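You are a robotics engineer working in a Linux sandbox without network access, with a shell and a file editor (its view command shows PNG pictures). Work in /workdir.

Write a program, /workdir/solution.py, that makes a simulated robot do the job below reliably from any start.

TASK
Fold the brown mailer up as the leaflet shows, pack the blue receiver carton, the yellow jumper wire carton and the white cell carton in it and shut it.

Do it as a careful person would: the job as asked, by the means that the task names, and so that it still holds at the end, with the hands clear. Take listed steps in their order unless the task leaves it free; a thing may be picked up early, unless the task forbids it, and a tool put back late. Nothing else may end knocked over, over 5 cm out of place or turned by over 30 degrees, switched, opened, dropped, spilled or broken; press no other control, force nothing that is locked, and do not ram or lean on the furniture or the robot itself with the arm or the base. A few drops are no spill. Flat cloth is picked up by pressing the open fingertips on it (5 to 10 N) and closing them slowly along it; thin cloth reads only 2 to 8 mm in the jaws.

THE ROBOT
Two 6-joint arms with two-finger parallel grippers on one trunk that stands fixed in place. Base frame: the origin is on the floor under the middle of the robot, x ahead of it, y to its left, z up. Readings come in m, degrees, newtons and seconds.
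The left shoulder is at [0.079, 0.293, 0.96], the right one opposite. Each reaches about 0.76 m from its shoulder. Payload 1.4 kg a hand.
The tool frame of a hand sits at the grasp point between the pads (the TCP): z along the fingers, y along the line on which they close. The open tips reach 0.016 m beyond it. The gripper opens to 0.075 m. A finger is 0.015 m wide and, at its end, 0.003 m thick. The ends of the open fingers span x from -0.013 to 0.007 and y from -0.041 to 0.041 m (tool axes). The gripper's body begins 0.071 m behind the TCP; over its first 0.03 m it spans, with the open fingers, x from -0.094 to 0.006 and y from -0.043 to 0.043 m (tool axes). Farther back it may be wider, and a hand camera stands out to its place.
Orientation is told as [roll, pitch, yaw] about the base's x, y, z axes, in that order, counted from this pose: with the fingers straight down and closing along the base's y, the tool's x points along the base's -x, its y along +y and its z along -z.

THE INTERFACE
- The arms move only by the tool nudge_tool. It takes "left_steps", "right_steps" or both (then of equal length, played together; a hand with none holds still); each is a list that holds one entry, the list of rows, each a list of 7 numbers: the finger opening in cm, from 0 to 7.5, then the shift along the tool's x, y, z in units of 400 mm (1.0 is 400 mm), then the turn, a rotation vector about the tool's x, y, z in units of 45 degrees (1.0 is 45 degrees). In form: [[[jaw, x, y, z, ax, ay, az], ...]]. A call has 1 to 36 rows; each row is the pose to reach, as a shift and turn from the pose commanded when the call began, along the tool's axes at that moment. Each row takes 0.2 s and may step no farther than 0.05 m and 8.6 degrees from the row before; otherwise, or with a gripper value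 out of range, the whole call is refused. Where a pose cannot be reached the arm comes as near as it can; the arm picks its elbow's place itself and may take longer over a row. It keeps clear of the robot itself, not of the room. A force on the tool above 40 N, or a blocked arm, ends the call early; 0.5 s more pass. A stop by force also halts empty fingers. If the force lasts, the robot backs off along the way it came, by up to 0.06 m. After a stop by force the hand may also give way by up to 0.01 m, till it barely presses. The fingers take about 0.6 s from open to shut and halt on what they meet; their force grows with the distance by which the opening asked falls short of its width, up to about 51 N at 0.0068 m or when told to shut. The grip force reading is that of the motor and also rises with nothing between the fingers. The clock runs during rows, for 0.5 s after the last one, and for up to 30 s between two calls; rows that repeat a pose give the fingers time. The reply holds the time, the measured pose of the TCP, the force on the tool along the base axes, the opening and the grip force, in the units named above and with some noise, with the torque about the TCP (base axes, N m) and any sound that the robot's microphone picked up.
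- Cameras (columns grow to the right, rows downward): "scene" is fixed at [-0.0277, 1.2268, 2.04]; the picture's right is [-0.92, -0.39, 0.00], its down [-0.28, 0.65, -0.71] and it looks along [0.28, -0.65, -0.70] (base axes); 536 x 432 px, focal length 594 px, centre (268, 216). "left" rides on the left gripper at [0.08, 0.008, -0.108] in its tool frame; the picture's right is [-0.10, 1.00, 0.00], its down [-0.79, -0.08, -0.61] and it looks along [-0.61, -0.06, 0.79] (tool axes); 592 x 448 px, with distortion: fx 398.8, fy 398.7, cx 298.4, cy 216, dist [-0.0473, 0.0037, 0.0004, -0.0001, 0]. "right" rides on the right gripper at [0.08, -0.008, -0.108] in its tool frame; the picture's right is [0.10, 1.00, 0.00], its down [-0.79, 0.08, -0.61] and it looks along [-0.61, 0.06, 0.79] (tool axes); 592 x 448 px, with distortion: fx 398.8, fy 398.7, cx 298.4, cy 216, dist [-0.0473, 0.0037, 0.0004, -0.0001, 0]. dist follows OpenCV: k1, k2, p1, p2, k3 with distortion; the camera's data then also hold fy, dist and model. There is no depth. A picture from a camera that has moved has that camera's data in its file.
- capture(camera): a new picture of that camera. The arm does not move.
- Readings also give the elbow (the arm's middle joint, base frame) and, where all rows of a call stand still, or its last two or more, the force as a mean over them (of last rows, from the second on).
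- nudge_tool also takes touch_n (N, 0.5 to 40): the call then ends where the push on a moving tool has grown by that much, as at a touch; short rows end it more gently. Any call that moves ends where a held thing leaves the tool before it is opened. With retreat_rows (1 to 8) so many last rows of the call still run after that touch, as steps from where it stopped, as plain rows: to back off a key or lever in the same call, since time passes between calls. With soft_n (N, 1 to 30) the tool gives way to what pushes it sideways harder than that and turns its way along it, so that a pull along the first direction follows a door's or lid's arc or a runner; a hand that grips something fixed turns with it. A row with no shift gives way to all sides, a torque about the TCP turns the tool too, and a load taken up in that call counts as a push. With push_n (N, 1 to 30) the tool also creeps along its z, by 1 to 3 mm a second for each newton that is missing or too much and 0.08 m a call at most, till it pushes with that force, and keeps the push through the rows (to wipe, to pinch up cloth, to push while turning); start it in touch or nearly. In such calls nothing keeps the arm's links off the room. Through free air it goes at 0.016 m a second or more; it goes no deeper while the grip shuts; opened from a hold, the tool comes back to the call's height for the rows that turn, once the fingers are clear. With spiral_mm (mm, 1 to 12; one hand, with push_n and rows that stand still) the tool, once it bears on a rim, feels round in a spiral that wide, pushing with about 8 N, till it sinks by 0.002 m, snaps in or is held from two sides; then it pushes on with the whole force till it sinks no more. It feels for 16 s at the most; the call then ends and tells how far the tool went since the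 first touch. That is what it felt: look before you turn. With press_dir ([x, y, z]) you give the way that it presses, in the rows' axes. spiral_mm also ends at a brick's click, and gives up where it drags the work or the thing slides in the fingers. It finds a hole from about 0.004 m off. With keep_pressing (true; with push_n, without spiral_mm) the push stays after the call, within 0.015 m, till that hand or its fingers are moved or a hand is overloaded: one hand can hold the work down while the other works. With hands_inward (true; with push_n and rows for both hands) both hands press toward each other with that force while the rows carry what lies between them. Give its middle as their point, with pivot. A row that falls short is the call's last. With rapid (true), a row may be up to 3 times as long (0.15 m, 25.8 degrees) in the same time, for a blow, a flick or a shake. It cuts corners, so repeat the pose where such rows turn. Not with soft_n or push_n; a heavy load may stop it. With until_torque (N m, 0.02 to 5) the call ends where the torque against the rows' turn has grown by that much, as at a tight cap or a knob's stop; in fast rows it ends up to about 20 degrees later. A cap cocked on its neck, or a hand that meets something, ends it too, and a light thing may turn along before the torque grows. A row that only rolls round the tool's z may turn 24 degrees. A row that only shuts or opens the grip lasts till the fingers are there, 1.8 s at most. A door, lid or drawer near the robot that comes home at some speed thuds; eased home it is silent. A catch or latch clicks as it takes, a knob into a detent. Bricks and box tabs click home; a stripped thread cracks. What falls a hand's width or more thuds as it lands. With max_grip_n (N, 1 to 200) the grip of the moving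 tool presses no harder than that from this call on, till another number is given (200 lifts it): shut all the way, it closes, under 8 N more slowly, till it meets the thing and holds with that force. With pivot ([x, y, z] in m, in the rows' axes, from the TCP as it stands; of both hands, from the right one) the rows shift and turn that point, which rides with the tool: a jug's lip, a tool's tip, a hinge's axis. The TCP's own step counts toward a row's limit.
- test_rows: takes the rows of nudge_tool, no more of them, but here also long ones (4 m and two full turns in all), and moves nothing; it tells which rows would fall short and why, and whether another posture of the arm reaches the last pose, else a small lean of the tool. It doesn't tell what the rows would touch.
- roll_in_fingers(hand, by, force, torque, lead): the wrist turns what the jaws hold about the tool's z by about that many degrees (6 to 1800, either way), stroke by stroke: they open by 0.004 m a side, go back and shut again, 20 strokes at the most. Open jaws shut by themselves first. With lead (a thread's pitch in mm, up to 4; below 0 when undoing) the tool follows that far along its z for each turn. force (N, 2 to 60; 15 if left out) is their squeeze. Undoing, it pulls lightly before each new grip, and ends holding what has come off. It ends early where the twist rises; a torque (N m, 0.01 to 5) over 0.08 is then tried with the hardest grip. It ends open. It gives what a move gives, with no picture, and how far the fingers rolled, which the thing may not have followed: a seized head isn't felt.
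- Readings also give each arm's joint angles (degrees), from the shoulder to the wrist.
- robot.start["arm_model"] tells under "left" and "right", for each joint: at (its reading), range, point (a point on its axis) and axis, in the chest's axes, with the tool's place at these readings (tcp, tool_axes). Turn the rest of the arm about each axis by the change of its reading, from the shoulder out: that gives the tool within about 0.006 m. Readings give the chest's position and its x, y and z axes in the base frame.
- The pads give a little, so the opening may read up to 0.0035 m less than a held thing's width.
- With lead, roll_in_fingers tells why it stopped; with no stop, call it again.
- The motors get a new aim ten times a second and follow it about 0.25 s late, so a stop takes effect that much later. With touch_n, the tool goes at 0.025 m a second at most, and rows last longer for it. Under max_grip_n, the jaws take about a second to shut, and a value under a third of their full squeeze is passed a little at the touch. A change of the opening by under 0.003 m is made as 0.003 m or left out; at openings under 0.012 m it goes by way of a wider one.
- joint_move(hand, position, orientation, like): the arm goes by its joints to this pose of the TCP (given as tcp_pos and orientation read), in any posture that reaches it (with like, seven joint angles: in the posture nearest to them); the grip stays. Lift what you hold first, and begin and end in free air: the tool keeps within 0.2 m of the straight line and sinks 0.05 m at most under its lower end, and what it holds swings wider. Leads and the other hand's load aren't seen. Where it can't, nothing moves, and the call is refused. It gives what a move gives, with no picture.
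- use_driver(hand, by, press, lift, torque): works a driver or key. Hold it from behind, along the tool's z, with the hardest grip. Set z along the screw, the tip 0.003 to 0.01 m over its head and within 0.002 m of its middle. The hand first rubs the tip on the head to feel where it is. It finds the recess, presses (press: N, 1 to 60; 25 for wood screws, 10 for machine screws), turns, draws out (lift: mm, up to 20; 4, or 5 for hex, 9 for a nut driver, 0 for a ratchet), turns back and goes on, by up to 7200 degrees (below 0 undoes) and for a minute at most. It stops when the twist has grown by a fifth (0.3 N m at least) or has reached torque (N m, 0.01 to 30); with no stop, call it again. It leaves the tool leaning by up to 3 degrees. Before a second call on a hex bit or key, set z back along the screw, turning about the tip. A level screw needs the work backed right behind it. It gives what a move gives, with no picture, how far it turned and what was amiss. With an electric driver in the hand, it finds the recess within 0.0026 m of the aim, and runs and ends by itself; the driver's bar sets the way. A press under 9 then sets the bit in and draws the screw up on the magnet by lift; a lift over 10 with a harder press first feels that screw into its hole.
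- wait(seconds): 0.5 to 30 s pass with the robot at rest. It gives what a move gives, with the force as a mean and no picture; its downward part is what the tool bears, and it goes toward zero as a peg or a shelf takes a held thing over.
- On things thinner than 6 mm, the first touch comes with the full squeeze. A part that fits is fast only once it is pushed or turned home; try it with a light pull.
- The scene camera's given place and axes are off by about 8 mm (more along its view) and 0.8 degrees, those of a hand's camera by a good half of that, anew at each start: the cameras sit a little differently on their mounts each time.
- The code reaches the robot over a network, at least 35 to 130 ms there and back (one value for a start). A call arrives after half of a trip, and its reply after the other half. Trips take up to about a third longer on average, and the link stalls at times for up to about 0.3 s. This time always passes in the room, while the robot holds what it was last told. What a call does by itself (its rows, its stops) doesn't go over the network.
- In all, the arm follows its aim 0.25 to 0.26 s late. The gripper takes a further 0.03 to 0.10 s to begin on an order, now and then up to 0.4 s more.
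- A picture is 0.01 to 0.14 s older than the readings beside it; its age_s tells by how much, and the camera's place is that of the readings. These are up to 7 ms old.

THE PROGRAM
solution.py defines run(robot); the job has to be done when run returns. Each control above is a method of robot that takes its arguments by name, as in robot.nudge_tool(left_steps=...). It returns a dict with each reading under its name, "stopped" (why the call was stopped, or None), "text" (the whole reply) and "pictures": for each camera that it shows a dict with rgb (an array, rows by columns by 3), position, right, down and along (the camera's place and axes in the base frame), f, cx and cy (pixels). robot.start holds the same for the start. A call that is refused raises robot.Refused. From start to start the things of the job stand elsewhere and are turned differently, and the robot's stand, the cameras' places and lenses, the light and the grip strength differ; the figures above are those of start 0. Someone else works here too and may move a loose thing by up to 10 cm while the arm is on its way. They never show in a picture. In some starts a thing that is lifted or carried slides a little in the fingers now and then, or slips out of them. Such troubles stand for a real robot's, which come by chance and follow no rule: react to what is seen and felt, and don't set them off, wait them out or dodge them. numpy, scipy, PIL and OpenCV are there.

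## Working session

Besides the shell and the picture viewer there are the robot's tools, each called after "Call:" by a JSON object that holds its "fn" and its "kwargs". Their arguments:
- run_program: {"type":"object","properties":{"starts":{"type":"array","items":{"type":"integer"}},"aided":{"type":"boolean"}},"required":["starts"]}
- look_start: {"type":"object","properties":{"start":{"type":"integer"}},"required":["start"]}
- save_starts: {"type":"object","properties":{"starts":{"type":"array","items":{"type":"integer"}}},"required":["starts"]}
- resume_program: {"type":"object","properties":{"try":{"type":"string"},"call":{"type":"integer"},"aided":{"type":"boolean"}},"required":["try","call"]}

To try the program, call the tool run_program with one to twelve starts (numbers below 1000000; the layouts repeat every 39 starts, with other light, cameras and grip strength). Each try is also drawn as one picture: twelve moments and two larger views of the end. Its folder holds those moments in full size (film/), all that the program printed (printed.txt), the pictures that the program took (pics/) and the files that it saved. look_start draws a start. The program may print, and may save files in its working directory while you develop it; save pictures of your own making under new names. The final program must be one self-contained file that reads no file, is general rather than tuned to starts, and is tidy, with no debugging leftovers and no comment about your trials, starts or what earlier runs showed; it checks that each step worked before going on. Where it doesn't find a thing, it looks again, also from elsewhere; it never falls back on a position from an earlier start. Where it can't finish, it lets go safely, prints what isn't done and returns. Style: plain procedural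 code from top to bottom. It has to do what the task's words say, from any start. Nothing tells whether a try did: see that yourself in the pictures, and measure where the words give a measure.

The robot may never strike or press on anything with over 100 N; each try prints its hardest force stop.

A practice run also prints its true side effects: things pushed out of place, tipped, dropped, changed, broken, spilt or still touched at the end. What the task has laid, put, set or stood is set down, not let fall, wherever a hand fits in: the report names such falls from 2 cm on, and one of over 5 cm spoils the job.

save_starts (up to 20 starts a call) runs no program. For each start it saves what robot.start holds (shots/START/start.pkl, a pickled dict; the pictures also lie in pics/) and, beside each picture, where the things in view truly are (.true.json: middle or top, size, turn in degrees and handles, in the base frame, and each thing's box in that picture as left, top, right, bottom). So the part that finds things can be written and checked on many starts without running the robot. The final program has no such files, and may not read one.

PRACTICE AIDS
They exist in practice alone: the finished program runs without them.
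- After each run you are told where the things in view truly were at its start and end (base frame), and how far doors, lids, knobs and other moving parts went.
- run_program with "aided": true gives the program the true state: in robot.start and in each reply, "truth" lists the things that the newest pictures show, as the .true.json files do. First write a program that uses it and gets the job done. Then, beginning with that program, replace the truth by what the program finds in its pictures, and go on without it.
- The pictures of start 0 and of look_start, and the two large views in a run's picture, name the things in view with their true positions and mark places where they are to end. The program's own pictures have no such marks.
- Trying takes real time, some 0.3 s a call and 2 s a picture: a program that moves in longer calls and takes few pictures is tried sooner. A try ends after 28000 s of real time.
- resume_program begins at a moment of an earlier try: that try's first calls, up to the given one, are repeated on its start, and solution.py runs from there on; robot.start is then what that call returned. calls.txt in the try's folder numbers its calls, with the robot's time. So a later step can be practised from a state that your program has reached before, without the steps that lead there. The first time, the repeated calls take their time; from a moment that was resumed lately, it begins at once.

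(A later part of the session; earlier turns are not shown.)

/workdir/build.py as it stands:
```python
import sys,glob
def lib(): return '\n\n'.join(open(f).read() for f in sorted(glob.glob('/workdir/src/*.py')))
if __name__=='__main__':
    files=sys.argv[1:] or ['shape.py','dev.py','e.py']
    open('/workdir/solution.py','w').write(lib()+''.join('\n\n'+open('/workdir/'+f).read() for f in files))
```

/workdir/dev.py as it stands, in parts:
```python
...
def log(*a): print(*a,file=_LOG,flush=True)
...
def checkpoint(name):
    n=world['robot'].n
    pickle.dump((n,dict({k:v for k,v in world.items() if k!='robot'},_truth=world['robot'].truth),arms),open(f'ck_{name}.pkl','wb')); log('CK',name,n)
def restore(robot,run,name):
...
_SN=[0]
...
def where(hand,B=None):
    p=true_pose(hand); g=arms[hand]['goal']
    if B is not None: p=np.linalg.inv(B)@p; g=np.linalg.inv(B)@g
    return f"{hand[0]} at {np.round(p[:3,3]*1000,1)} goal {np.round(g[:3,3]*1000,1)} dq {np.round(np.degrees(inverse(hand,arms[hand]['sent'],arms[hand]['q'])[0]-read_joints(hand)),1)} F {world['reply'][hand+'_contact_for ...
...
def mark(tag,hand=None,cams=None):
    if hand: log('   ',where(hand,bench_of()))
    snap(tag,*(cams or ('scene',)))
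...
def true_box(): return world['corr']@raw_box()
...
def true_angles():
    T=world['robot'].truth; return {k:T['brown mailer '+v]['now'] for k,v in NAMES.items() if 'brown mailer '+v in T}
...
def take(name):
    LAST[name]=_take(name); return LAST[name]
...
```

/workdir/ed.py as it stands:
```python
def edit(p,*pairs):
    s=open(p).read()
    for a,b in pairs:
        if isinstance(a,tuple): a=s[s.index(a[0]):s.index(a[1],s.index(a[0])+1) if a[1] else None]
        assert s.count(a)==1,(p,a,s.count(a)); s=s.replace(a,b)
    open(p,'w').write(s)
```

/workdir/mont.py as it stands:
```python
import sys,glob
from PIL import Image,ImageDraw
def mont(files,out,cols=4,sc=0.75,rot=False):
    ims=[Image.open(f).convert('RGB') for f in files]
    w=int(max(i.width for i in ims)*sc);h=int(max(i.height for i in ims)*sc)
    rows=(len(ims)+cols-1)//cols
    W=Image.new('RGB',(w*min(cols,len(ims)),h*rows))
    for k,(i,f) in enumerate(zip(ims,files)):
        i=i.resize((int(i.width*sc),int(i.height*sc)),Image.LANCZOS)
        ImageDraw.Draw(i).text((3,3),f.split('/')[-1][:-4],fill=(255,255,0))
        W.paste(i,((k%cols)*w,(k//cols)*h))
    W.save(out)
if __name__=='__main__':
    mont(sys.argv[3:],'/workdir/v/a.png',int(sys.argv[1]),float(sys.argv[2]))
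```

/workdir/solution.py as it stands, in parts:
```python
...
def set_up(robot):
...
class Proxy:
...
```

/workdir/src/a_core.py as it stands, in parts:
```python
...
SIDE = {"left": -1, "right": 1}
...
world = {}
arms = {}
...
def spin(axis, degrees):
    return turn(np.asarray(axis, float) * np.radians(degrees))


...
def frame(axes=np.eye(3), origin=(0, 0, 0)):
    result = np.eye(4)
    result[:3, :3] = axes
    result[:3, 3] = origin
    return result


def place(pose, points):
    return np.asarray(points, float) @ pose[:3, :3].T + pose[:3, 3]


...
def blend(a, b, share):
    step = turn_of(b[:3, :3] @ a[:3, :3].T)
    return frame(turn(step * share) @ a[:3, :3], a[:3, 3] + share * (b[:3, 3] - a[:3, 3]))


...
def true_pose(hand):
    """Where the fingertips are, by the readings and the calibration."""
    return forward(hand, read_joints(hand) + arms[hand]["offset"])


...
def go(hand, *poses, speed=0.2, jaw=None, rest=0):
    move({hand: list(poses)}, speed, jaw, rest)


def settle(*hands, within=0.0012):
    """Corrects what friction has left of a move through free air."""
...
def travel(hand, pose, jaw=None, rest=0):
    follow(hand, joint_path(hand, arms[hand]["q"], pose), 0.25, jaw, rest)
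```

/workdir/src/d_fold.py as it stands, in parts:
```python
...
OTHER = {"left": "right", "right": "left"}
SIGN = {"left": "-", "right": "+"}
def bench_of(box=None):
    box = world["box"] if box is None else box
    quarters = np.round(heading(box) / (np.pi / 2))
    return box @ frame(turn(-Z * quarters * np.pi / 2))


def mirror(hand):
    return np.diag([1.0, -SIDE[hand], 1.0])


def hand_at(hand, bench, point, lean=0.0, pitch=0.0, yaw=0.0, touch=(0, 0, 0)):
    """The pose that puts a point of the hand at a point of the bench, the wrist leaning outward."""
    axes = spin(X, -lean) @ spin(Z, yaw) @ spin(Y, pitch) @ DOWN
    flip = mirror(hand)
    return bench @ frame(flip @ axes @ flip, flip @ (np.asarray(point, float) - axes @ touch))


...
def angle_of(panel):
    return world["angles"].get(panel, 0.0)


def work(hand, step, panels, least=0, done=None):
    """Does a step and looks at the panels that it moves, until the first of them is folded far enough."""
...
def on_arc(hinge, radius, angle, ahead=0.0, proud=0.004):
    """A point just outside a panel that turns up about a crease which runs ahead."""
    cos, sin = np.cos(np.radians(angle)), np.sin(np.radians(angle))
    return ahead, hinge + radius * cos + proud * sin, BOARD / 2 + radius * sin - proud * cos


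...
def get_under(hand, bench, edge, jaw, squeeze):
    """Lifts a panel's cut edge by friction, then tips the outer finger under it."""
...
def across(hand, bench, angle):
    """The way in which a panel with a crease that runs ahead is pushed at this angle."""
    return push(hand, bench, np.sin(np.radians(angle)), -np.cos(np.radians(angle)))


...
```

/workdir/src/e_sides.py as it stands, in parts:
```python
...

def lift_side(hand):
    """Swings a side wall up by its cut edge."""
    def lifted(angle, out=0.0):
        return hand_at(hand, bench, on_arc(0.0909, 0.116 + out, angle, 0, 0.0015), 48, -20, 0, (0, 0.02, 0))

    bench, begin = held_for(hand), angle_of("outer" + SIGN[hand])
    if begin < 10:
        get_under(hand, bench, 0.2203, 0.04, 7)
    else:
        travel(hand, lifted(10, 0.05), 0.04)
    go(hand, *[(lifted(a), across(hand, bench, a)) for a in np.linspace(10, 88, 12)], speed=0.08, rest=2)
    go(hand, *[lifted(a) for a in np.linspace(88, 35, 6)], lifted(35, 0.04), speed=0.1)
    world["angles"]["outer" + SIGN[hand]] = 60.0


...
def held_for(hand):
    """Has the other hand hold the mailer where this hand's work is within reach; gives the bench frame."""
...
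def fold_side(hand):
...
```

```bash
cd /workdir && cat > e.py <<'EOF'
@guarded
def run(robot):
    restore(robot,'103','up'); hand='right'
    def see(t):
        take('scene'); v=take(hand); a=true_angles(); _SN[0]+=1; cv2.imwrite(f's{_SN[0]:03d}_go.png',v['rgb'][:,:,::-1])
        B=np.linalg.inv(bench_of()); j=arms[hand]['jaw']; tip=lambda P: np.round(place(B@P,(-0.005,-j/2,0))*1000,1)
        log(t,_SN[0],tip(true_pose(hand)),tip(arms[hand]['goal']),[a.get(n+'+') for n in ('outer','top','inner')],np.round((true_box()-world['box'])[:2,3]*1000,1),world['reply']['right_contact_force'])
    def lifted(angle, out=0.0):
        return hand_at(hand, bench, on_arc(0.0909, 0.116 + out, angle, 0, 0.0015), 48, -20, 0, (0, 0.02, 0))
    bench=held_for(hand)
    get_under(hand, bench, 0.2203, 0.04, 7); see('under')
    for a in np.linspace(10,88,12)[:8]:
        go(hand, (lifted(a), across(hand, bench, a)), speed=0.08, rest=0); see('%d'%a)
EOF
python3 build.py && ls runs/104_start19 | head -30; grep -n "" runs/104_start19/log.txt | head -20
```

```text
calls.txt
film
film.png
k003.pkl
k006.pkl
k009.pkl
k012.pkl
log.txt
pics
printed.txt
s001_go.png
s002_go.png
s003_look_r.png
s003_look_s.png
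s004_go.png
s005_go.png
s006_look_r.png
s006_look_s.png
s007_go.png
s008_go.png
s009_look_r.png
s009_look_s.png
s010_go.png
s011_go.png
s012_look_r.png
s012_look_s.png
solution.py
1:restored 256 0.0
2:under 1 [   5.8 -210.7   16.4] [   0.  -206.3   16. ] [7.7, 4.7, 4.2] [1. 1.] [-4.9, -1.0, 1.9]
3:17 2 [   5.4 -203.    37. ] [   4.7 -203.5   35.1] [13.1, 8.0, 7.2] [2.2 1.9] [-1.5, -2.1, -5.0]
4:  fit 0.92
5:look r  outer+=-1/-0 err [ 0.4 -0.6] 0.6 moved [2. 1.]
6:under 4 [   4.2 -208.6   16.1] [  -0.  -206.3   16. ] [8.5, 4.7, 4.2] [0.1 0.7] [-6.5, -0.9, 2.7]
7:17 5 [   6.4 -201.7   39.9] [   4.7 -203.5   35.1] [15.0, 7.7, 6.8] [0.3 0.7] [-0.2, -0.6, -4.4]
8:  fit 0.92
9:look r  outer+=-0/0 err [ 0.4 -0.4] 0.6 moved [0. 0.]
10:under 7 [   4.8 -209.5   16.5] [   0.  -206.3   16. ] [8.9, 4.1, 3.6] [0.2 0.7] [-5.8, -0.4, 2.6]
11:17 8 [   6.2 -201.4   39. ] [   4.7 -203.5   35.1] [15.0, 7.4, 6.6] [0.2 0.8] [-0.2, -1.1, -4.6]
12:  fit 0.91
13:look r  outer+=0/1 err [ 0.2 -0.3] 0.5 moved [0. 0.]
14:under 10 [   4.  -209.5   16.3] [   0.  -206.3   16. ] [8.9, 4.1, 3.7] [-0.2  0.4] [-5.5, 0.2, 2.3]
15:17 11 [   6.2 -201.5   38.5] [   4.7 -203.5   35.1] [15.0, 6.9, 6.1] [-0.2  0.5] [-0.5, -0.9, -4.6]
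16:  fit 0.91
17:look r  outer+=1/2 err [ 0.5 -0. ] 0.4 moved [0. 0.]
```

Call:
{"fn": "resume_program", "kwargs": {"try": "103_start19", "call": 256, "aided": true}}

```text
start 19: the program ran to its end; ended at 735 s after 36 calls; force stops 0; side effects: spares box front is still touched; spares box right inner is still touched; picture: runs/105_start19/film.png
truly, at the start (base frame, m): brown mailer middle [0.426, 0.142, 0.741], turned -40.0 degrees; blue receiver carton middle [0.402, -0.057, 0.748], turned 145.0 degrees; brown mailer inside top [0.428, 0.145, 0.743], turned -40.0 degrees; yellow jumper wire carton middle [0.742, -0.156, 0.748], turned -54.0 degrees; white cell carton middle [0.551, -0.126, 0.749], turned 36.0 degrees; brown mailer left front ear middle [0.286, 0.149, 0.741], turned to -0.0 degrees (shut 90.0, open 0.0); brown mailer left outer wall middle [0.332, 0.221, 0.741], turned to -0.0 degrees (shut 90.0, open 0.0); brown mailer front wall middle [0.371, 0.077, 0.741], turned to 0.0 degrees (shut 90.0, open 0.0); brown mailer left wall top middle [0.305, 0.243, 0.741], turned to -0.0 degrees (shut 90.0, open 0.0); brown mailer left inner wall middle [0.279, 0.265, 0.741], turned to -0.0 degrees (shut 90.0, open 0.0); brown mailer left back ear middle [0.394, 0.278, 0.741], turned to 0.0 degrees (shut 90.0, open 0.0); brown mailer back wall middle [0.48, 0.208, 0.741], turned to -0.0 degrees (shut 90.0, open 0.0); brown mailer right front ear middle [0.457, 0.006, 0.741], turned to -0.0 degrees (shut 90.0, open 0.0); brown mailer right outer wall middle [0.519, 0.064, 0.741], turned to -0.0 degrees (shut 90.0, open 0.0); brown mailer left lid wing middle [0.456, 0.338, 0.741], turned to 0.0 degrees (shut 90.0, open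 0.0); brown mailer right back ear middle [0.565, 0.135, 0.741], turned to 0.0 degrees (shut 90.0, open 0.0)
truly, at the end (base frame, m): brown mailer middle [0.438, 0.155, 0.742], turned -88.0 degrees; blue receiver carton middle [0.405, -0.151, 0.748], turned 133.0 degrees; brown mailer inside top [0.442, 0.155, 0.743], turned -88.0 degrees; yellow jumper wire carton middle [0.742, -0.156, 0.748], turned -54.0 degrees; white cell carton middle [0.551, -0.126, 0.749], turned 36.0 degrees; brown mailer right inner wall middle [0.443, 0.012, 0.827], turned to 7.3 degrees (shut 90.0, open 0.0); brown mailer left front ear middle [0.379, 0.265, 0.772], turned to -0.9 degrees (shut 90.0, open 0.0); brown mailer right wall top middle [0.442, 0.025, 0.795], turned to 8.1 degrees (shut 90.0, open 0.0); brown mailer front wall middle [0.383, 0.153, 0.773], turned to 87.6 degrees (shut 90.0, open 0.0); brown mailer right lid wing middle [0.502, 0.054, 0.857], turned to -0.2 degrees (shut 90.0, open 0.0); brown mailer left outer wall middle [0.434, 0.278, 0.742], turned to 0.1 degrees (shut 90.0, open 0.0); brown mailer right outer wall middle [0.442, 0.046, 0.767], turned to 53.3 degrees (shut 90.0, open 0.0); brown mailer left wall top middle [0.433, 0.312, 0.742], turned to -0.0 degrees (shut 90.0, open 0.0); brown mailer right front ear middle [0.41, 0.067, 0.773], turned to 90.8 degrees (shut 90.0, open 0.0); brown mailer right back ear middle [0.473, 0.07, 0.773], turned to 93.6 degrees (shut 90.0, open 0.0); brown mailer left back ear middle [0.495, 0.268, 0.771], turned to -11.3 degrees (shut 90.0, open 0.0)
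truly, parts that move: brown mailer left front ear turns from 90 (shut) to 0 (open) degrees: -0 at the start, -0.9 to -0 on the way, -0.9 at the end; brown mailer left outer wall turns from 90 (shut) to 0 (open) degrees: -0 at the start, -0 to 0.1 on the way, 0.1 at the end; brown mailer front wall turns from 90 (shut) to 0 (open) degrees: 0 at the start, 0 to 87.9 on the way, 87.6 at the end; brown mailer left wall top turns from 90 (shut) to 0 (open) degrees: -0 at the start, -0 to -0 on the way, -0 at the end; brown mailer left inner wall turns from 90 (shut) to 0 (open) degrees: -0 at the start, -0 to -0 on the way, -0 at the end; brown mailer left back ear turns from 90 (shut) to 0 (open) degrees: 0 at the start, -11.3 to 0 on the way, -11.3 at the end; brown mailer back wall turns from 90 (shut) to 0 (open) degrees: -0 at the start, -0 to 87.6 on the way, 87.2 at the end; brown mailer right front ear turns from 90 (shut) to 0 (open) degrees: -0 at the start, -0 to 90.9 on the way, 90.8 at the end
```

```bash
cd /workdir && cat runs/105_start19/log.txt; cat runs/103_start19/log.txt; sed -n 255,275p runs/102_start19/calls.txt | cut -c1-160; python3 mont.py 3 0.6 runs/105_start19/s00[1-6]_go.png
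```

```text
restored 256 0.0
under 1 [   5.7 -210.6   15.7] [   0.  -206.3   16. ] [7.3, 4.8, 4.3] [1. 1.] [-5.1, -1.0, 1.9]
10 2 [  -0.  -208.8   20. ] [   4.7 -206.7   21.3] [8.2, 5.1, 4.5] [1.2 1.2] [5.1, -1.6, -3.6]
17 3 [   3.7 -203.4   36.7] [   4.7 -203.5   35.3] [13.1, 7.9, 7.1] [2.  1.5] [-0.6, -1.5, -4.5]
24 4 [   3.5 -197.3   49.9] [   4.7 -198.6   48.8] [18.3, 9.1, 8.1] [2.  1.5] [-1.0, -2.0, -4.6]
31 5 [   3.3 -190.5   62.8] [   4.7 -192.1   61.6] [24.8, 9.1, 8.1] [2.  1.5] [-1.0, -1.1, -4.8]
38 6 [   3.3 -182.9   73.3] [   4.7 -184.1   73.5] [31.5, 8.8, 7.9] [1.7 1.5] [-0.7, -1.6, -4.1]
45 7 [   3.9 -172.9   83.6] [   4.7 -174.6   84.3] [38.9, 8.5, 7.7] [1.7 1.5] [-0.5, -2.4, -3.6]
52 8 [   4.  -161.8   92.8] [   4.7 -163.9   93.8] [46.1, 8.3, 7.4] [1.2 1.5] [-0.6, -0.9, -3.9]
59 9 [   3.6 -150.2  100.8] [   4.7 -152.1  102. ] [53.3, 8.2, 7.3] [1.2 1.2] [0.2, -1.4, -4.2]
restored 243 0.2
    r at [ 59.5 -78.8  24.9] goal [ 61.5 -75.2  34.1] dq [ 1.2 -2.3  1.  -0.  -0.6  1.1] F [11.0, 0.7, -5.5]
upright bw=92 fw=88 lfe=-1 rbe=94 rfe=91 | [0.437, 0.154, 0.742] -89.0 t0
  fit 0.91
look r  back=90/88 err [-0.2 -0.1] 0.1 moved [-1. -0.]
CK up 256
3 [  -0.6 -232.1   61.8] [   0.  -230.3   60. ] [0.2, -0.0, -0.0] [0. 0.] [-9.4, -5.0, -0.4] 0.04
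4 [  -2.  -232.6   10.1] [   0.  -230.3   10. ] [0.2, -0.0, -0.0] [0. 0.] [-1.3, -0.8, 2.0] 0.04
5 [   1.5 -227.4   -1.6] [   0.  -226.3    0. ] [0.2, -0.0, -0.0] [0.2 0. ] [-5.8, -3.1, 5.3] 0.04
6 [   0.4 -217.8    1.5] [   0.  -220.3    0. ] [1.0, -0.0, -0.0] [0.2 0. ] [-7.6, -11.6, 1.2] 0.0406
7 [   2.7 -216.4   15.5] [   0.  -219.3   18. ] [2.5, 4.2, 3.9] [0.2 0.6] [0.9, -6.2, -3.4] 0.0405
8 [   5.4 -211.    16.3] [   0.  -206.3   16. ] [7.6, 4.6, 4.3] [1. 1.] [-5.3, -0.8, 2.9] 0.0401
255 708.4 s capture
256 708.6 s capture
257 714.1 s nudge_tool
258 715.5 s nudge_tool
259 716.8 s nudge_tool
260 718.0 s nudge_tool
261 719.2 s nudge_tool
262 720.5 s nudge_tool
263 722.1 s nudge_tool
264 723.9 s nudge_tool
265 725.3 s nudge_tool
266 729.6 s nudge_tool
267 733.3 s nudge_tool
268 736.6 s nudge_tool
269 741.3 s nudge_tool
270 741.4 s capture
271 741.5 s capture
272 747.1 s nudge_tool
273 748.6 s nudge_tool
274 749.9 s nudge_tool
275 751.1 s nudge_tool
```

View /workdir/v/a.png

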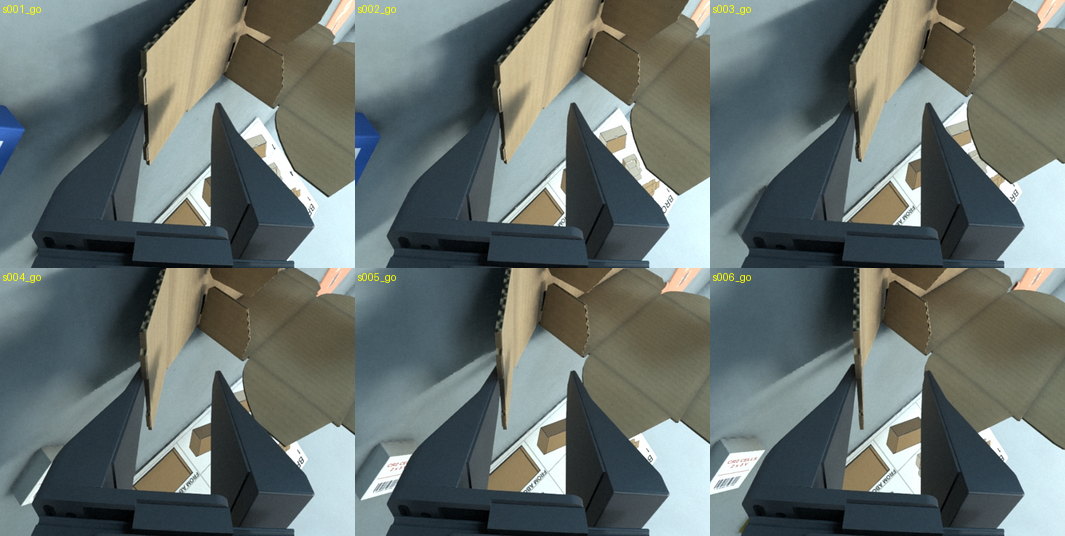

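```bash
cd /workdir && diff <(sed -n '/^def get_under/,/^def across/p;/^def lift_side/,/^def roll_side/p' runs/102_start19/solution.py) <(sed -n '/^def get_under/,/^def across/p;/^def lift_side/,/^def roll_side/p' solution.py); cat runs/105_start19/calls.txt | sed -n 1,16p | cut -c1-100; sed -n 250,270p runs/102_start19/calls.txt
cat > e.py <<'EOF'
@guarded
def run(robot):
    set_up(Proxy(robot)); 
    v=robot.capture(camera='right'); cv2.imwrite('s001_go.png',v['pictures']['right']['rgb'][:,:,::-1])
    log([ (t['name'][13:],t['now']) for t in v['truth'] if 'now' in t and 'right' in t['name']])
    v=robot.capture(camera='scene'); cv2.imwrite('s002_go.png',v['pictures']['scene']['rgb'][:,:,::-1])
EOF
python3 build.py
```

```text
1 0.8 s joint_move
2 1.6 s joint_move
3 3.9 s nudge_tool
4 4.0 s capture
5 4.1 s capture
6 4.2 s capture
7 10.4 s nudge_tool
8 10.6 s capture
9 18.2 s nudge_tool
10 18.3 s capture
11 22.7 s nudge_tool
12 22.8 s capture
13 26.6 s nudge_tool
14 26.7 s capture
15 33.2 s nudge_tool
16 33.3 s capture
250 699.6 s nudge_tool
251 699.7 s capture
252 701.9 s nudge_tool
253 704.8 s nudge_tool
254 708.3 s nudge_tool
255 708.4 s capture
256 708.6 s capture
257 714.1 s nudge_tool
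258 715.5 s nudge_tool
259 716.8 s nudge_tool
260 718.0 s nudge_tool
261 719.2 s nudge_tool
262 720.5 s nudge_tool
263 722.1 s nudge_tool
264 723.9 s nudge_tool
265 725.3 s nudge_tool
266 729.6 s nudge_tool
267 733.3 s nudge_tool
268 736.6 s nudge_tool
269 741.3 s nudge_tool
270 741.4 s capture
```

Call:
{"fn": "resume_program", "kwargs": {"try": "102_start19", "call": 265, "aided": true}}

```text
start 19: the program ran to its end; ended at 726 s after 2 calls; force stops 0; side effects: spares box front is still touched; spares box right inner is still touched; picture: runs/106_start19/film.png
truly, at the start (base frame, m): brown mailer middle [0.426, 0.142, 0.741], turned -40.0 degrees; blue receiver carton middle [0.402, -0.057, 0.748], turned 145.0 degrees; brown mailer inside top [0.428, 0.145, 0.743], turned -40.0 degrees; yellow jumper wire carton middle [0.742, -0.156, 0.748], turned -54.0 degrees; white cell carton middle [0.551, -0.126, 0.749], turned 36.0 degrees; brown mailer left front ear middle [0.286, 0.149, 0.741], turned to -0.0 degrees (shut 90.0, open 0.0); brown mailer left outer wall middle [0.332, 0.221, 0.741], turned to -0.0 degrees (shut 90.0, open 0.0); brown mailer front wall middle [0.371, 0.077, 0.741], turned to 0.0 degrees (shut 90.0, open 0.0); brown mailer left wall top middle [0.305, 0.243, 0.741], turned to -0.0 degrees (shut 90.0, open 0.0); brown mailer left inner wall middle [0.279, 0.265, 0.741], turned to -0.0 degrees (shut 90.0, open 0.0); brown mailer left back ear middle [0.394, 0.278, 0.741], turned to 0.0 degrees (shut 90.0, open 0.0); brown mailer back wall middle [0.48, 0.208, 0.741], turned to -0.0 degrees (shut 90.0, open 0.0); brown mailer right front ear middle [0.457, 0.006, 0.741], turned to -0.0 degrees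 (shut 90.0, open 0.0); brown mailer right outer wall middle [0.519, 0.064, 0.741], turned to -0.0 degrees (shut 90.0, open 0.0); brown mailer left lid wing middle [0.456, 0.338, 0.741], turned to 0.0 degrees (shut 90.0, open 0.0); brown mailer right back ear middle [0.565, 0.135, 0.741], turned to 0.0 degrees (shut 90.0, open 0.0)
truly, at the end (base frame, m): brown mailer middle [0.437, 0.154, 0.742], turned -89.0 degrees; blue receiver carton middle [0.405, -0.151, 0.748], turned 133.0 degrees; brown mailer inside top [0.441, 0.154, 0.743], turned -89.0 degrees; yellow jumper wire carton middle [0.742, -0.156, 0.748], turned -54.0 degrees; white cell carton middle [0.551, -0.126, 0.749], turned 36.0 degrees; brown mailer right inner wall middle [0.44, -0.036, 0.752], turned to 5.1 degrees (shut 90.0, open 0.0); brown mailer left front ear middle [0.38, 0.265, 0.772], turned to -0.9 degrees (shut 90.0, open 0.0); brown mailer right wall top middle [0.439, -0.003, 0.745], turned to 5.4 degrees (shut 90.0, open 0.0); brown mailer front wall middle [0.382, 0.153, 0.773], turned to 87.9 degrees (shut 90.0, open 0.0); brown mailer right outer wall middle [0.439, 0.032, 0.743], turned to 2.3 degrees (shut 90.0, open 0.0); brown mailer left outer wall middle [0.435, 0.277, 0.742], turned to 0.1 degrees (shut 90.0, open 0.0); brown mailer left wall top middle [0.434, 0.312, 0.742], turned to -0.0 degrees (shut 90.0, open 0.0); brown mailer right front ear middle [0.407, 0.067, 0.772], turned to 90.8 degrees (shut 90.0, open 0.0); brown mailer right back ear middle [0.47, 0.069, 0.773], turned to 93.6 degrees (shut 90.0, open 0.0); brown mailer left back ear middle [0.495, 0.266, 0.771], turned to -11.2 degrees (shut 90.0, open 0.0); brown mailer back wall middle [0.492, 0.155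, 0.773], turned to 87.5 degrees (shut 90.0, open 0.0)
truly, parts that move: brown mailer left front ear turns from 90 (shut) to 0 (open) degrees: -0 at the start, -1 to -0 on the way, -0.9 at the end; brown mailer left outer wall turns from 90 (shut) to 0 (open) degrees: -0 at the start, -0 to 0.1 on the way, 0.1 at the end; brown mailer front wall turns from 90 (shut) to 0 (open) degrees: 0 at the start, 0 to 87.9 on the way, 87.9 at the end; brown mailer left wall top turns from 90 (shut) to 0 (open) degrees: -0 at the start, -0 to -0 on the way, -0 at the end; brown mailer left inner wall turns from 90 (shut) to 0 (open) degrees: -0 at the start, -0 to -0 on the way, -0 at the end; brown mailer left back ear turns from 90 (shut) to 0 (open) degrees: 0 at the start, -11.2 to 0 on the way, -11.2 at the end; brown mailer back wall turns from 90 (shut) to 0 (open) degrees: -0 at the start, -0 to 92.5 on the way, 87.5 at the end; brown mailer right front ear turns from 90 (shut) to 0 (open) degrees: -0 at the start, -0 to 90.9 on the way, 90.8 at the end
```

Call:
{"fn": "resume_program", "kwargs": {"try": "102_start19", "call": 266, "aided": true}}

```text
start 19: the program ran to its end; ended at 730 s after 2 calls; force stops 0; side effects: spares box front is still touched; picture: runs/107_start19/film.png
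truly, at the start (base frame, m): brown mailer middle [0.426, 0.142, 0.741], turned -40.0 degrees; blue receiver carton middle [0.402, -0.057, 0.748], turned 145.0 degrees; brown mailer inside top [0.428, 0.145, 0.743], turned -40.0 degrees; yellow jumper wire carton middle [0.742, -0.156, 0.748], turned -54.0 degrees; white cell carton middle [0.551, -0.126, 0.749], turned 36.0 degrees; brown mailer left front ear middle [0.286, 0.149, 0.741], turned to -0.0 degrees (shut 90.0, open 0.0); brown mailer left outer wall middle [0.332, 0.221, 0.741], turned to -0.0 degrees (shut 90.0, open 0.0); brown mailer front wall middle [0.371, 0.077, 0.741], turned to 0.0 degrees (shut 90.0, open 0.0); brown mailer left wall top middle [0.305, 0.243, 0.741], turned to -0.0 degrees (shut 90.0, open 0.0); brown mailer left inner wall middle [0.279, 0.265, 0.741], turned to -0.0 degrees (shut 90.0, open 0.0); brown mailer left back ear middle [0.394, 0.278, 0.741], turned to 0.0 degrees (shut 90.0, open 0.0); brown mailer back wall middle [0.48, 0.208, 0.741], turned to -0.0 degrees (shut 90.0, open 0.0); brown mailer right front ear middle [0.457, 0.006, 0.741], turned to -0.0 degrees (shut 90.0, open 0.0); brown mailer right outer wall middle [0.519, 0.064, 0.741], turned to -0.0 degrees (shut 90.0, open 0.0); brown mailer left lid wing middle [0.456, 0.338, 0.741], turned to 0.0 degrees (shut 90.0, open 0.0); brown mailer right back ear middle [0.565, 0.135, 0.741], turned to 0.0 degrees (shut 90.0, open 0.0)
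truly, at the end (base frame, m): brown mailer middle [0.437, 0.154, 0.742], turned -89.0 degrees; blue receiver carton middle [0.405, -0.151, 0.748], turned 133.0 degrees; brown mailer inside top [0.441, 0.154, 0.743], turned -89.0 degrees; yellow jumper wire carton middle [0.742, -0.156, 0.748], turned -54.0 degrees; white cell carton middle [0.551, -0.126, 0.749], turned 36.0 degrees; brown mailer left front ear middle [0.38, 0.265, 0.772], turned to -0.9 degrees (shut 90.0, open 0.0); brown mailer right inner wall middle [0.44, -0.037, 0.742], turned to 0.0 degrees (shut 90.0, open 0.0); brown mailer right wall top middle [0.439, -0.003, 0.742], turned to -0.2 degrees (shut 90.0, open 0.0); brown mailer front wall middle [0.382, 0.153, 0.773], turned to 87.9 degrees (shut 90.0, open 0.0); brown mailer left outer wall middle [0.435, 0.277, 0.742], turned to 0.1 degrees (shut 90.0, open 0.0); brown mailer right outer wall middle [0.439, 0.032, 0.742], turned to 0.1 degrees (shut 90.0, open 0.0); brown mailer left wall top middle [0.435, 0.312, 0.742], turned to -0.0 degrees (shut 90.0, open 0.0); brown mailer right front ear middle [0.407, 0.067, 0.772], turned to 90.8 degrees (shut 90.0, open 0.0); brown mailer left back ear middle [0.495, 0.266, 0.771], turned to -11.2 degrees (shut 90.0, open 0.0); brown mailer right back ear middle [0.47, 0.069, 0.773], turned to 93.6 degrees (shut 90.0, open 0.0); brown mailer back wall middle [0.492, 0.155, 0.773], turned to 87.5 degrees (shut 90.0, open 0.0)
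truly, parts that move: brown mailer left front ear turns from 90 (shut) to 0 (open) degrees: -0 at the start, -0.9 to -0 on the way, -0.9 at the end; brown mailer left outer wall turns from 90 (shut) to 0 (open) degrees: -0 at the start, -0 to 0.1 on the way, 0.1 at the end; brown mailer front wall turns from 90 (shut) to 0 (open) degrees: 0 at the start, 0 to 87.9 on the way, 87.9 at the end; brown mailer left wall top turns from 90 (shut) to 0 (open) degrees: -0 at the start, -0 to -0 on the way, -0 at the end; brown mailer left inner wall turns from 90 (shut) to 0 (open) degrees: -0 at the start, -0 to -0 on the way, -0 at the end; brown mailer left back ear turns from 90 (shut) to 0 (open) degrees: 0 at the start, -11.2 to 0 on the way, -11.2 at the end; brown mailer back wall turns from 90 (shut) to 0 (open) degrees: -0 at the start, -0 to 87.5 on the way, 87.5 at the end; brown mailer right front ear turns from 90 (shut) to 0 (open) degrees: -0 at the start, -0 to 90.8 on the way, 90.8 at the end
```

```bash
cd /workdir && cat runs/10[67]_start19/log.txt; python3 mont.py 2 0.9 runs/10[67]_start19/s00[1]_go.png
```

```text
[('right inner wall', 5.0), ('right wall top', 5.3), ('right outer wall', 2.3), ('right front ear', 90.8), ('right back ear', 93.6)]
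[('right inner wall', 0.0), ('right wall top', -0.2), ('right outer wall', 0.1), ('right front ear', 90.8), ('right back ear', 93.6)]
```

View /workdir/v/a.png

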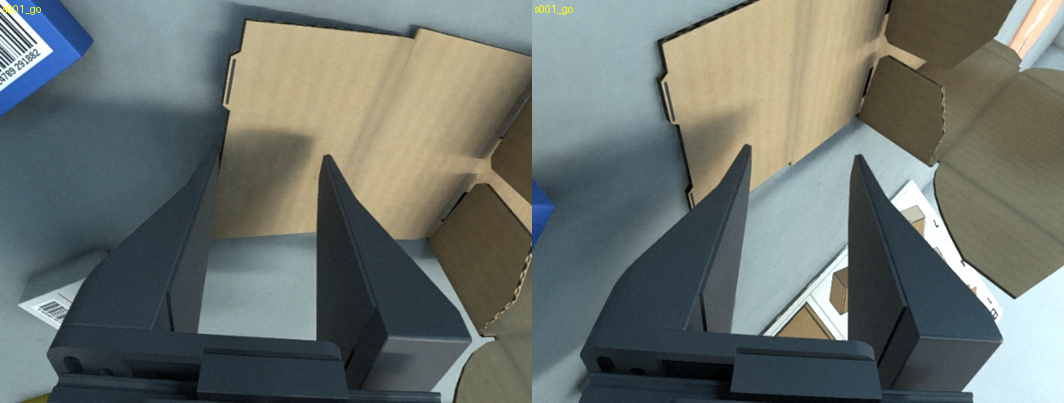

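```bash
cd /workdir && for r in runs/09[0-9]_* runs/10[0-2]_*; do echo "$r: $(grep -E 'AGAIN|HINDERED' $r/log.txt 2>/dev/null | awk '{print $1"-"$2}' | sort | uniq -c | tr -s ' ' | tr '\n' ';') $(grep -E '^CK' $r/log.txt 2>/dev/null | tail -1)"; done
```

```text
runs/090_start11:  CK shut 778
runs/090_start12:  2 HINDERED-pack; CK left 436
runs/090_start19:  1 AGAIN-latch; 1 HINDERED-latch; 2 HINDERED-pack; CK left 488
runs/090_start25:  CK shut 781
runs/090_start29:  3 AGAIN-shut_lid; 3 HINDERED-shut_lid; CK tuck 754
runs/090_start37:  CK shut 806
runs/090_start5:  1 AGAIN-shut_lid; CK shut 764
runs/090_start6:  2 HINDERED-pack; CK left 439
runs/091_start6:  CK shut 774
runs/092_start29:  CK shut 802
runs/093_start12:  CK shut 769
runs/093_start29:  16 HINDERED-pack; CK left 460
runs/093_start37:  CK shut 750
runs/093_start5:  3 AGAIN-lift_side; 2 AGAIN-right_back_wall; 3 HINDERED-lift_side; 1 HINDERED-right_back_wall; CK ears+ 219
runs/094_start29:  
runs/095_start29:  
runs/096_start29:  16 HINDERED-pack; 
runs/097_start29:  
runs/098_start29:  CK packed 737
runs/099_start0:  3 AGAIN-right_back_wall; CK ears+ 268
runs/099_start19:  CK left 440
runs/099_start3:  CK shut 736
runs/099_start5:  5 HINDERED-pack; CK shut 850
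runs/099_start7:  CK shut 809
runs/099_start9:  CK shut 770
runs/100_start0:  
runs/101_start0:  
runs/102_start0:  4 AGAIN-shut_lid; CK tuck 776
runs/102_start12:  3 HINDERED-pack; CK left 429
runs/102_start14:  1 AGAIN-shut_lid; CK parked 873
runs/102_start19:  4 AGAIN-lift_side; CK ears+ 243
runs/102_start31:  8 HINDERED-place; CK found 36
runs/102_start9:  1 AGAIN-lift_side; 1 AGAIN-shut_lid; CK parked 1003
```

```bash
cd /workdir && python3 - <<'EOF'
from ed import edit
edit('src/e_sides.py',(('def lift_side(hand):','    go(hand, *[lifted(a) for a in np.linspace(88, 35, 6)]'),'''def tilt_under(hand, bench):
    """Has the holding hand tilt the mailer, and slips the outer finger under the raised edge of the side wall."""
    def low(out, up):
        return hand_at(hand, bench, (0, 0.2203 + out, up), 38, -20, 0, (0, 0.03, 0))

    holder, grip = OTHER[hand], arms[OTHER[hand]]["goal"]
    edge = bench @ frame(origin=mirror(holder) @ (0, 0.0909, 0))
    tilted = edge @ frame(spin(X, 5 * SIDE[holder]), 0.003 * Z) @ np.linalg.inv(edge) @ grip
    travel(hand, low(0.014, 0.06), 0.06, rest=2)
    go(hand, low(0.014, 0.009), rest=1)
    settle(hand)
    go(holder, grip, blend(grip, tilted, 0.5), tilted, speed=0.02, rest=2)
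    mark("tilted", hand, ("scene", hand))
    go(hand, low(-0.013, 0.009), speed=0.04, rest=1)
    go(holder, blend(grip, tilted, 0.5), grip, (grip, -8 * Z), speed=0.02, rest=1)
    mark("under", hand, ("scene", hand))


def lift_side(hand):
    """Swings a side wall up by its cut edge."""
    def lifted(angle, out=0.0):
        return hand_at(hand, bench, on_arc(0.0909, 0.114 + out, angle, 0, 0.0015), 48, -20, 0, (0, arms[hand]["jaw"] / 2, 0))

    bench = held_for(hand)
    if angle_of("outer" + SIGN[hand]) < 10:
        tilt_under(hand, bench)
    else:
        travel(hand, lifted(10, 0.05), 0.06)
    go(hand, *[(lifted(a), across(hand, bench, a)) for a in np.linspace(10, 88, 12)], speed=0.08, rest=2)
    mark("swung", hand, ("scene", hand))
'''))
EOF
sed -n '/^def lift_side/,/^def roll_side/p' src/e_sides.py; cat ed.py
```

```text
def lift_side(hand):
    """Swings a side wall up by its cut edge."""
    def lifted(angle, out=0.0):
        return hand_at(hand, bench, on_arc(0.0909, 0.114 + out, angle, 0, 0.0015), 48, -20, 0, (0, arms[hand]["jaw"] / 2, 0))

    bench = held_for(hand)
    if angle_of("outer" + SIGN[hand]) < 10:
        tilt_under(hand, bench)
    else:
        travel(hand, lifted(10, 0.05), 0.06)
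    go(hand, *[(lifted(a), across(hand, bench, a)) for a in np.linspace(10, 88, 12)], speed=0.08, rest=2)
    mark("swung", hand, ("scene", hand))
    go(hand, *[lifted(a) for a in np.linspace(88, 35, 6)], lifted(35, 0.04), speed=0.1)
    world["angles"]["outer" + SIGN[hand]] = 60.0


def roll_side(hand):
def edit(p,*pairs):
    s=open(p).read()
    for a,b in pairs:
        if isinstance(a,tuple): a=s[s.index(a[0]):s.index(a[1],s.index(a[0])+1) if a[1] else None]
        assert s.count(a)==1,(p,a,s.count(a)); s=s.replace(a,b)
    open(p,'w').write(s)
```

```bash
cd /workdir && python3 - <<'EOF'
from ed import edit
edit('src/e_sides.py',('(0, arms[hand]["jaw"] / 2, 0))','(0, 0.025, 0))'),('38, -20, 0, (0, 0.03, 0))','38, -20, 0, (0, 0.025, 0))'),('low(0.014, 0.06), 0.06,','low(0.014, 0.06), 0.05,'),('lifted(10, 0.05), 0.06)','lifted(10, 0.05), 0.05)'))
EOF
cat > e.py <<'EOF'
_mark=mark
def mark(tag,hand=None,cams=None):
    _mark(tag,hand,cams); T=world['robot'].truth
    log('   inner z',[T['brown mailer %s inner wall'%w]['centre'][2] for w in ('right','left') if 'brown mailer %s inner wall'%w in T],np.round((true_box()-world['box'])[:2,3]*1000,1), where(OTHER[hand],bench_of()))
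@guarded
def run(robot):
    restore(robot,'103','up')
    work('right',lift_side,('outer+',),35)
    work('right', latch, ("inner+", "top+", "outer+"), done=lambda: 'right' in world["rolled"])
    checkpoint('right')
    fold_side('left')
    checkpoint('left')
EOF
python3 build.py
```

```text
(no output)
```

Call:
{"fn": "resume_program", "kwargs": {"try": "103_start19", "call": 256, "aided": true}}

```text
start 19: the program ran to its end; ended at 1024 s after 186 calls; force stops 0; side effects: none; picture: runs/108_start19/film.png
truly, at the start (base frame, m): brown mailer middle [0.426, 0.142, 0.741], turned -40.0 degrees; blue receiver carton middle [0.402, -0.057, 0.748], turned 145.0 degrees; brown mailer inside top [0.428, 0.145, 0.743], turned -40.0 degrees; yellow jumper wire carton middle [0.742, -0.156, 0.748], turned -54.0 degrees; white cell carton middle [0.551, -0.126, 0.749], turned 36.0 degrees; brown mailer left front ear middle [0.286, 0.149, 0.741], turned to -0.0 degrees (shut 90.0, open 0.0); brown mailer left outer wall middle [0.332, 0.221, 0.741], turned to -0.0 degrees (shut 90.0, open 0.0); brown mailer front wall middle [0.371, 0.077, 0.741], turned to 0.0 degrees (shut 90.0, open 0.0); brown mailer left wall top middle [0.305, 0.243, 0.741], turned to -0.0 degrees (shut 90.0, open 0.0); brown mailer left inner wall middle [0.279, 0.265, 0.741], turned to -0.0 degrees (shut 90.0, open 0.0); brown mailer left back ear middle [0.394, 0.278, 0.741], turned to 0.0 degrees (shut 90.0, open 0.0); brown mailer back wall middle [0.48, 0.208, 0.741], turned to -0.0 degrees (shut 90.0, open 0.0); brown mailer right front ear middle [0.457, 0.006, 0.741], turned to -0.0 degrees (shut 90.0, open 0.0); brown mailer right outer wall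 middle [0.519, 0.064, 0.741], turned to -0.0 degrees (shut 90.0, open 0.0); brown mailer left lid wing middle [0.456, 0.338, 0.741], turned to 0.0 degrees (shut 90.0, open 0.0); brown mailer right back ear middle [0.565, 0.135, 0.741], turned to 0.0 degrees (shut 90.0, open 0.0)
truly, at the end (base frame, m): brown mailer middle [0.414, 0.104, 0.741], turned -95.0 degrees; blue receiver carton middle [0.405, -0.151, 0.748], turned 133.0 degrees; brown mailer inside top [0.418, 0.104, 0.743], turned -95.0 degrees; yellow jumper wire carton middle [0.742, -0.156, 0.748], turned -54.0 degrees; white cell carton middle [0.551, -0.126, 0.749], turned 36.0 degrees; brown mailer right lid wing middle [0.461, -0.003, 0.857], turned to -0.2 degrees (shut 90.0, open 0.0); brown mailer left lid wing middle [0.479, 0.202, 0.857], turned to -1.2 degrees (shut 90.0, open 0.0); brown mailer left wall top middle [0.421, 0.192, 0.804], turned to 92.5 degrees (shut 90.0, open 0.0); brown mailer right wall top middle [0.406, 0.017, 0.805], turned to 80.7 degrees (shut 90.0, open 0.0); brown mailer left outer wall middle [0.422, 0.195, 0.773], turned to 89.6 degrees (shut 90.0, open 0.0); brown mailer left inner wall middle [0.421, 0.188, 0.773], turned to 86.9 degrees (shut 90.0, open 0.0); brown mailer right outer wall middle [0.406, 0.014, 0.773], turned to 89.6 degrees (shut 90.0, open 0.0); brown mailer right inner wall middle [0.407, 0.021, 0.775], turned to 98.6 degrees (shut 90.0, open 0.0); brown mailer left back ear middle [0.452, 0.189, 0.772], turned to 89.5 degrees (shut 90.0, open 0.0); brown mailer right back ear middle [0.437, 0.014, 0.772], turned to 89.5 degrees (shut 90.0, open 0.0); brown mailer tuck flap middle [0.471, 0.099, 0.937], turned to 0.4 degrees (shut 90.0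, open 0.0)
truly, parts that move: brown mailer left front ear turns from 90 (shut) to 0 (open) degrees: -0 at the start, -0.9 to 152.2 on the way, 89.5 at the end; brown mailer left outer wall turns from 90 (shut) to 0 (open) degrees: -0 at the start, -0 to 90.4 on the way, 89.6 at the end; brown mailer front wall turns from 90 (shut) to 0 (open) degrees: 0 at the start, 0 to 89.1 on the way, 89.1 at the end; brown mailer left wall top turns from 90 (shut) to 0 (open) degrees: -0 at the start, -0 to 99.4 on the way, 92.5 at the end; brown mailer left inner wall turns from 90 (shut) to 0 (open) degrees: -0 at the start, -0.2 to 109.4 on the way, 86.9 at the end; brown mailer left back ear turns from 90 (shut) to 0 (open) degrees: 0 at the start, -11.3 to 150.7 on the way, 89.5 at the end; brown mailer back wall turns from 90 (shut) to 0 (open) degrees: -0 at the start, -0 to 89.1 on the way, 89.1 at the end; brown mailer right front ear turns from 90 (shut) to 0 (open) degrees: -0 at the start, -0 to 91.1 on the way, 89.5 at the end
```

```bash
cd /workdir && grep -vE '^(hard|palm|eased|j13|pinched|home|  fit)' runs/108_start19/log.txt | cut -c1-200; python3 mont.py 4 0.55 runs/108_start19/s*_{tilted,under}_*.png
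```

```text
restored 256 0.0
    r at [  -0.3 -215.3   24.1] goal [   0.  -214.6   24.4] dq [-0.1  1.7 -0.8  0.7  0.6  0.6] F [-4.6, -0.9, 2.3]
tilted bw=86 fw=87 lbe=-11 lfe=-1 low=3 rfe=91 | [0.438, 0.159, 0.747] -90.0 t3
   inner z [0.758, 0.742] [1.2 4.8] l at [-55.1  72.6  42.4] goal [-57.8  69.6  43. ] dq [-0.3  1.1 -0.7  1.1 -1.8 -1.1] F [-5.6, -2.6, 0.8]
    r at [   2.1 -191.7   24.9] goal [   0.  -187.6   24.4] dq [ 0.8  1.6 -1.5 -1.4  0.4  1.1] F [-4.0, -4.1, 3.4]
under bw=86 fw=87 lbe=-11 lfe=-1 low=1 rbe=94 rfe=91 riw=3 row=6 rwt=3 | [0.437, 0.158, 0.741] -89.0 t0
   inner z [0.755, 0.743] [0.2 3.6] l at [-56.8  68.4  39.2] goal [-57.8  66.2  38. ] dq [ 0.7  0.6  1.5 -0.4  4.6  1. ] F [3.8, 3.4, 5.4]
    r at [ -1.2 -78.  138.6] goal [  0.  -79.6 134. ] dq [ 0.5  1.8 -1.6  0.9  0.7  1. ] F [-5.8, -5.0, 1.2]
swung bw=86 fw=87 lbe=-11 lfe=-1 low=1 rbe=94 rfe=91 riw=7 row=81 rwt=8 | [0.438, 0.158, 0.742] -89.0 t0
   inner z [0.841, 0.743] [1.2 4.1] l at [-56.7  68.5  39.1] goal [-57.8  66.2  38. ] dq [ 0.6  0.7  1.4 -0.2  4.3  0.5] F [3.9, 2.0, 6.3]
look r  outer+=40/39 err [ 0.3 -1.4] 0.3 moved [1. 3.]
    r at [ 21.2 -67.7  82. ] goal [ 22.9 -75.6  78. ] dq [ 0.3  2.1 -0.5  2.2  1.5 -1.3] F [-4.8, -6.2, 1.9]
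r75 bw=86 fw=87 lfe=-1 low=1 rbe=94 rfe=91 riw=12 row=90 rwt=62 | [0.438, 0.158, 0.741] -89.0 t0
   inner z [0.816, 0.743] [-0.2  1.4] l at [-58.2  66.   39.1] goal [-59.1  63.7  38. ] dq [0.4 1.  1.1 0.2 4.  0.4] F [3.1, 1.5, 6.1]
    r at [ 21.3 -76.3  18.5] goal [ 22.9 -77.6  19.4] dq [-0.7  2.2  1.2  0.9 -1.2 -1.4] F [-0.7, 1.5, 3.3]
r155 bw=86 fw=86 lfe=-1 low=1 rbe=90 rfe=90 riw=55 row=89 rwt=98 | [0.438, 0.158, 0.741] -89.0 t0
   inner z [0.776, 0.743] [-0.2  1.4] l at [-58.3  66.2  39.1] goal [-59.1  63.7  38. ] dq [0.3 1.  1.1 0.2 3.9 0.4] F [2.8, 0.8, 5.2]
  ! 296 stopped in row 3 (right hand): the held thing left the tool; the commanded pose is now the measured one stopped in row 3 (right hand): the held thing left the tool; the commanded pose is now t
  ! 301 stopped in row 3 (right hand): the held thing left the tool; the commanded pose is now the measured one stopped in row 3 (right hand): the held thing left the tool; the commanded pose is now t
CK astride+ 308
  ! 315  heard: click, click
look r  inner+=96/99 top+=84/81 outer+=90/90 err [-1.  -2.3] -0.4 moved [-5. -8.]
CK right 322
look l   err [-0.1 -1.5] 0.8 moved [-5.  2.]
    l at [33.5 60.1 30.8] goal [29.3 59.6 30. ] dq [ 0.6  0.9 -1.  -0.1  1.2  0.9] F [-5.5, 2.1, 3.9]
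flap bw=88 fw=89 lbe=150 lfe=-1 llwg=-2 rbe=90 rfe=90 riw=99 row=90 rwt=81 | [0.414, 0.101, 0.742] -91.0 t0
   inner z [0.775, 0.742] [1.1 1.1] r at [-54.9 -48.1  33.1] goal [-51.1 -45.7  38. ] dq [-0.1  3.5  1.9  3.5  2.  -0.3] F [-0.7, 0.0, 11.1]
look l  back ear-=91/90 back=89/88 err [-0.2 -2. ] 0.3 moved [ 2. -1.]
    l at [-28.7  58.8  36.1] goal [-27.4  60.5  36. ] dq [ 0.7  0.8 -0.5  2.4 -0.9  1.1] F [-1.9, 1.9, 0.8]
flap bw=88 fw=89 lbe=90 lfe=150 llwg=-1 rbe=90 rfe=90 riw=99 row=90 rwt=81 | [0.415, 0.101, 0.742] -91.0 t0
   inner z [0.775, 0.742] [0.3 2.2] r at [-55.3 -47.7  32.9] goal [-52.1 -45.7  38. ] dq [-0.1  3.4  1.9  3.9  2.2 -0.3] F [-0.7, -1.3, 10.9]
look l  front ear-=89/91 back ear-=93/90 back=89/88 err [ 1.5 -0.3] 0.0 moved [2. 2.]
CK ears- 383
    l at [ -1.8 214.1  24. ] goal [  0.  214.6  24.4] dq [-0.1 -1.6  0.6 -1.4  0.5  0.9] F [3.5, 2.3, -2.2]
tilted bw=88 fw=89 lbe=90 lfe=91 rbe=90 rfe=90 riw=99 row=90 rwt=81 | [0.414, 0.097, 0.747] -91.0 t3
   inner z [0.775, 0.759] [-2.6 -4. ] r at [-56.1 -55.   39.5] goal [-54.  -51.1  44.6] dq [-0.3 -2.1  0.8 -1.8 -1.4  0.9] F [4.7, 4.6, -3.7]
    l at [ -0.9 188.5  21. ] goal [ -0.  187.6  24.4] dq [ 0.3 -2.   0.9 -1.1  0.4  1.1] F [4.2, 3.4, -3.4]
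under bw=88 fw=89 lbe=90 lfe=91 liw=2 low=5 lwt=3 rfe=90 riw=99 row=90 rwt=81 | [0.417, 0.099, 0.742] -91.0 t0
   inner z [0.775, 0.754] [ 0.4 -2. ] r at [-56.2 -51.1  33.1] goal [-54.  -47.6  38. ] dq [ 0.5  3.3  0.4  5.2  3.2 -0.7] F [-4.0, -3.7, 6.9]
    l at [ -1.7  77.4 134.5] goal [ -0.   79.6 134. ] dq [ 0.5 -1.7  1.  -1.6  0.7  1. ] F [6.4, 2.7, -1.6]
swung bw=88 fw=89 lbe=90 lfe=91 liw=6 llwg=-1 low=84 lwt=7 rbe=90 rfe=90 riw=99 row=90 rwt=81 | [0.417, 0.099, 0.742] -91.0 t0
   inner z [0.775, 0.842] [ 0.4 -2.1] r at [-56.2 -51.1  33.1] goal [-54.  -47.6  38. ] dq [ 0.5  3.3  0.5  4.9  3.2 -0.6] F [-2.2, -2.8, 7.7]
look l  outer-=42/40 err [ 0.2 -0.6] 0.1 moved [ 1. -3.]
CK lifted- 403
    l at [23.4 70.6 80. ] goal [22.9 75.6 78. ] dq [ 0.4  1.6 -1.   1.8  2.1 -1. ] F [-5.1, 3.2, 3.0]
r75 fw=89 lbe=90 lfe=91 liw=11 llwg=-1 low=90 lwt=67 rfe=90 riw=99 row=90 rwt=81 | [0.417, 0.1, 0.741] -91.0 t0
   inner z [0.775, 0.813] [-0.2  0.7] r at [-56.1 -48.9  33.1] goal [-54.3 -45.5  38. ] dq [ 0.4  3.2  0.8  4.6  3.  -0.7] F [-1.9, -2.3, 8.4]
    l at [24.  78.2 19.7] goal [22.9 77.6 19.4] dq [-0.3  1.5  0.8  0.5 -1.  -0.8] F [-0.7, -2.4, 5.0]
r155 bw=89 fw=89 lbe=90 lfe=90 liw=55 llwg=-1 low=90 lwt=99 rbe=90 rfe=90 riw=99 row=90 rwt=81 | [0.417, 0.099, 0.741] -91.0 t0
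   inner z [0.775, 0.775] [-0.2  0.5] r at [-56.1 -48.8  33. ] goal [-54.3 -45.5  38. ] dq [ 0.4  3.1  0.9  4.5  2.9 -0.7] F [-2.5, -2.4, 8.6]
CK astride- 428
  ! 435  heard: click, click
look l  inner-=96/87 top-=84/92 outer-=90/90 err [ 0.8 -0.7] 0.2 moved [-2.  4.]
CK left 442
```

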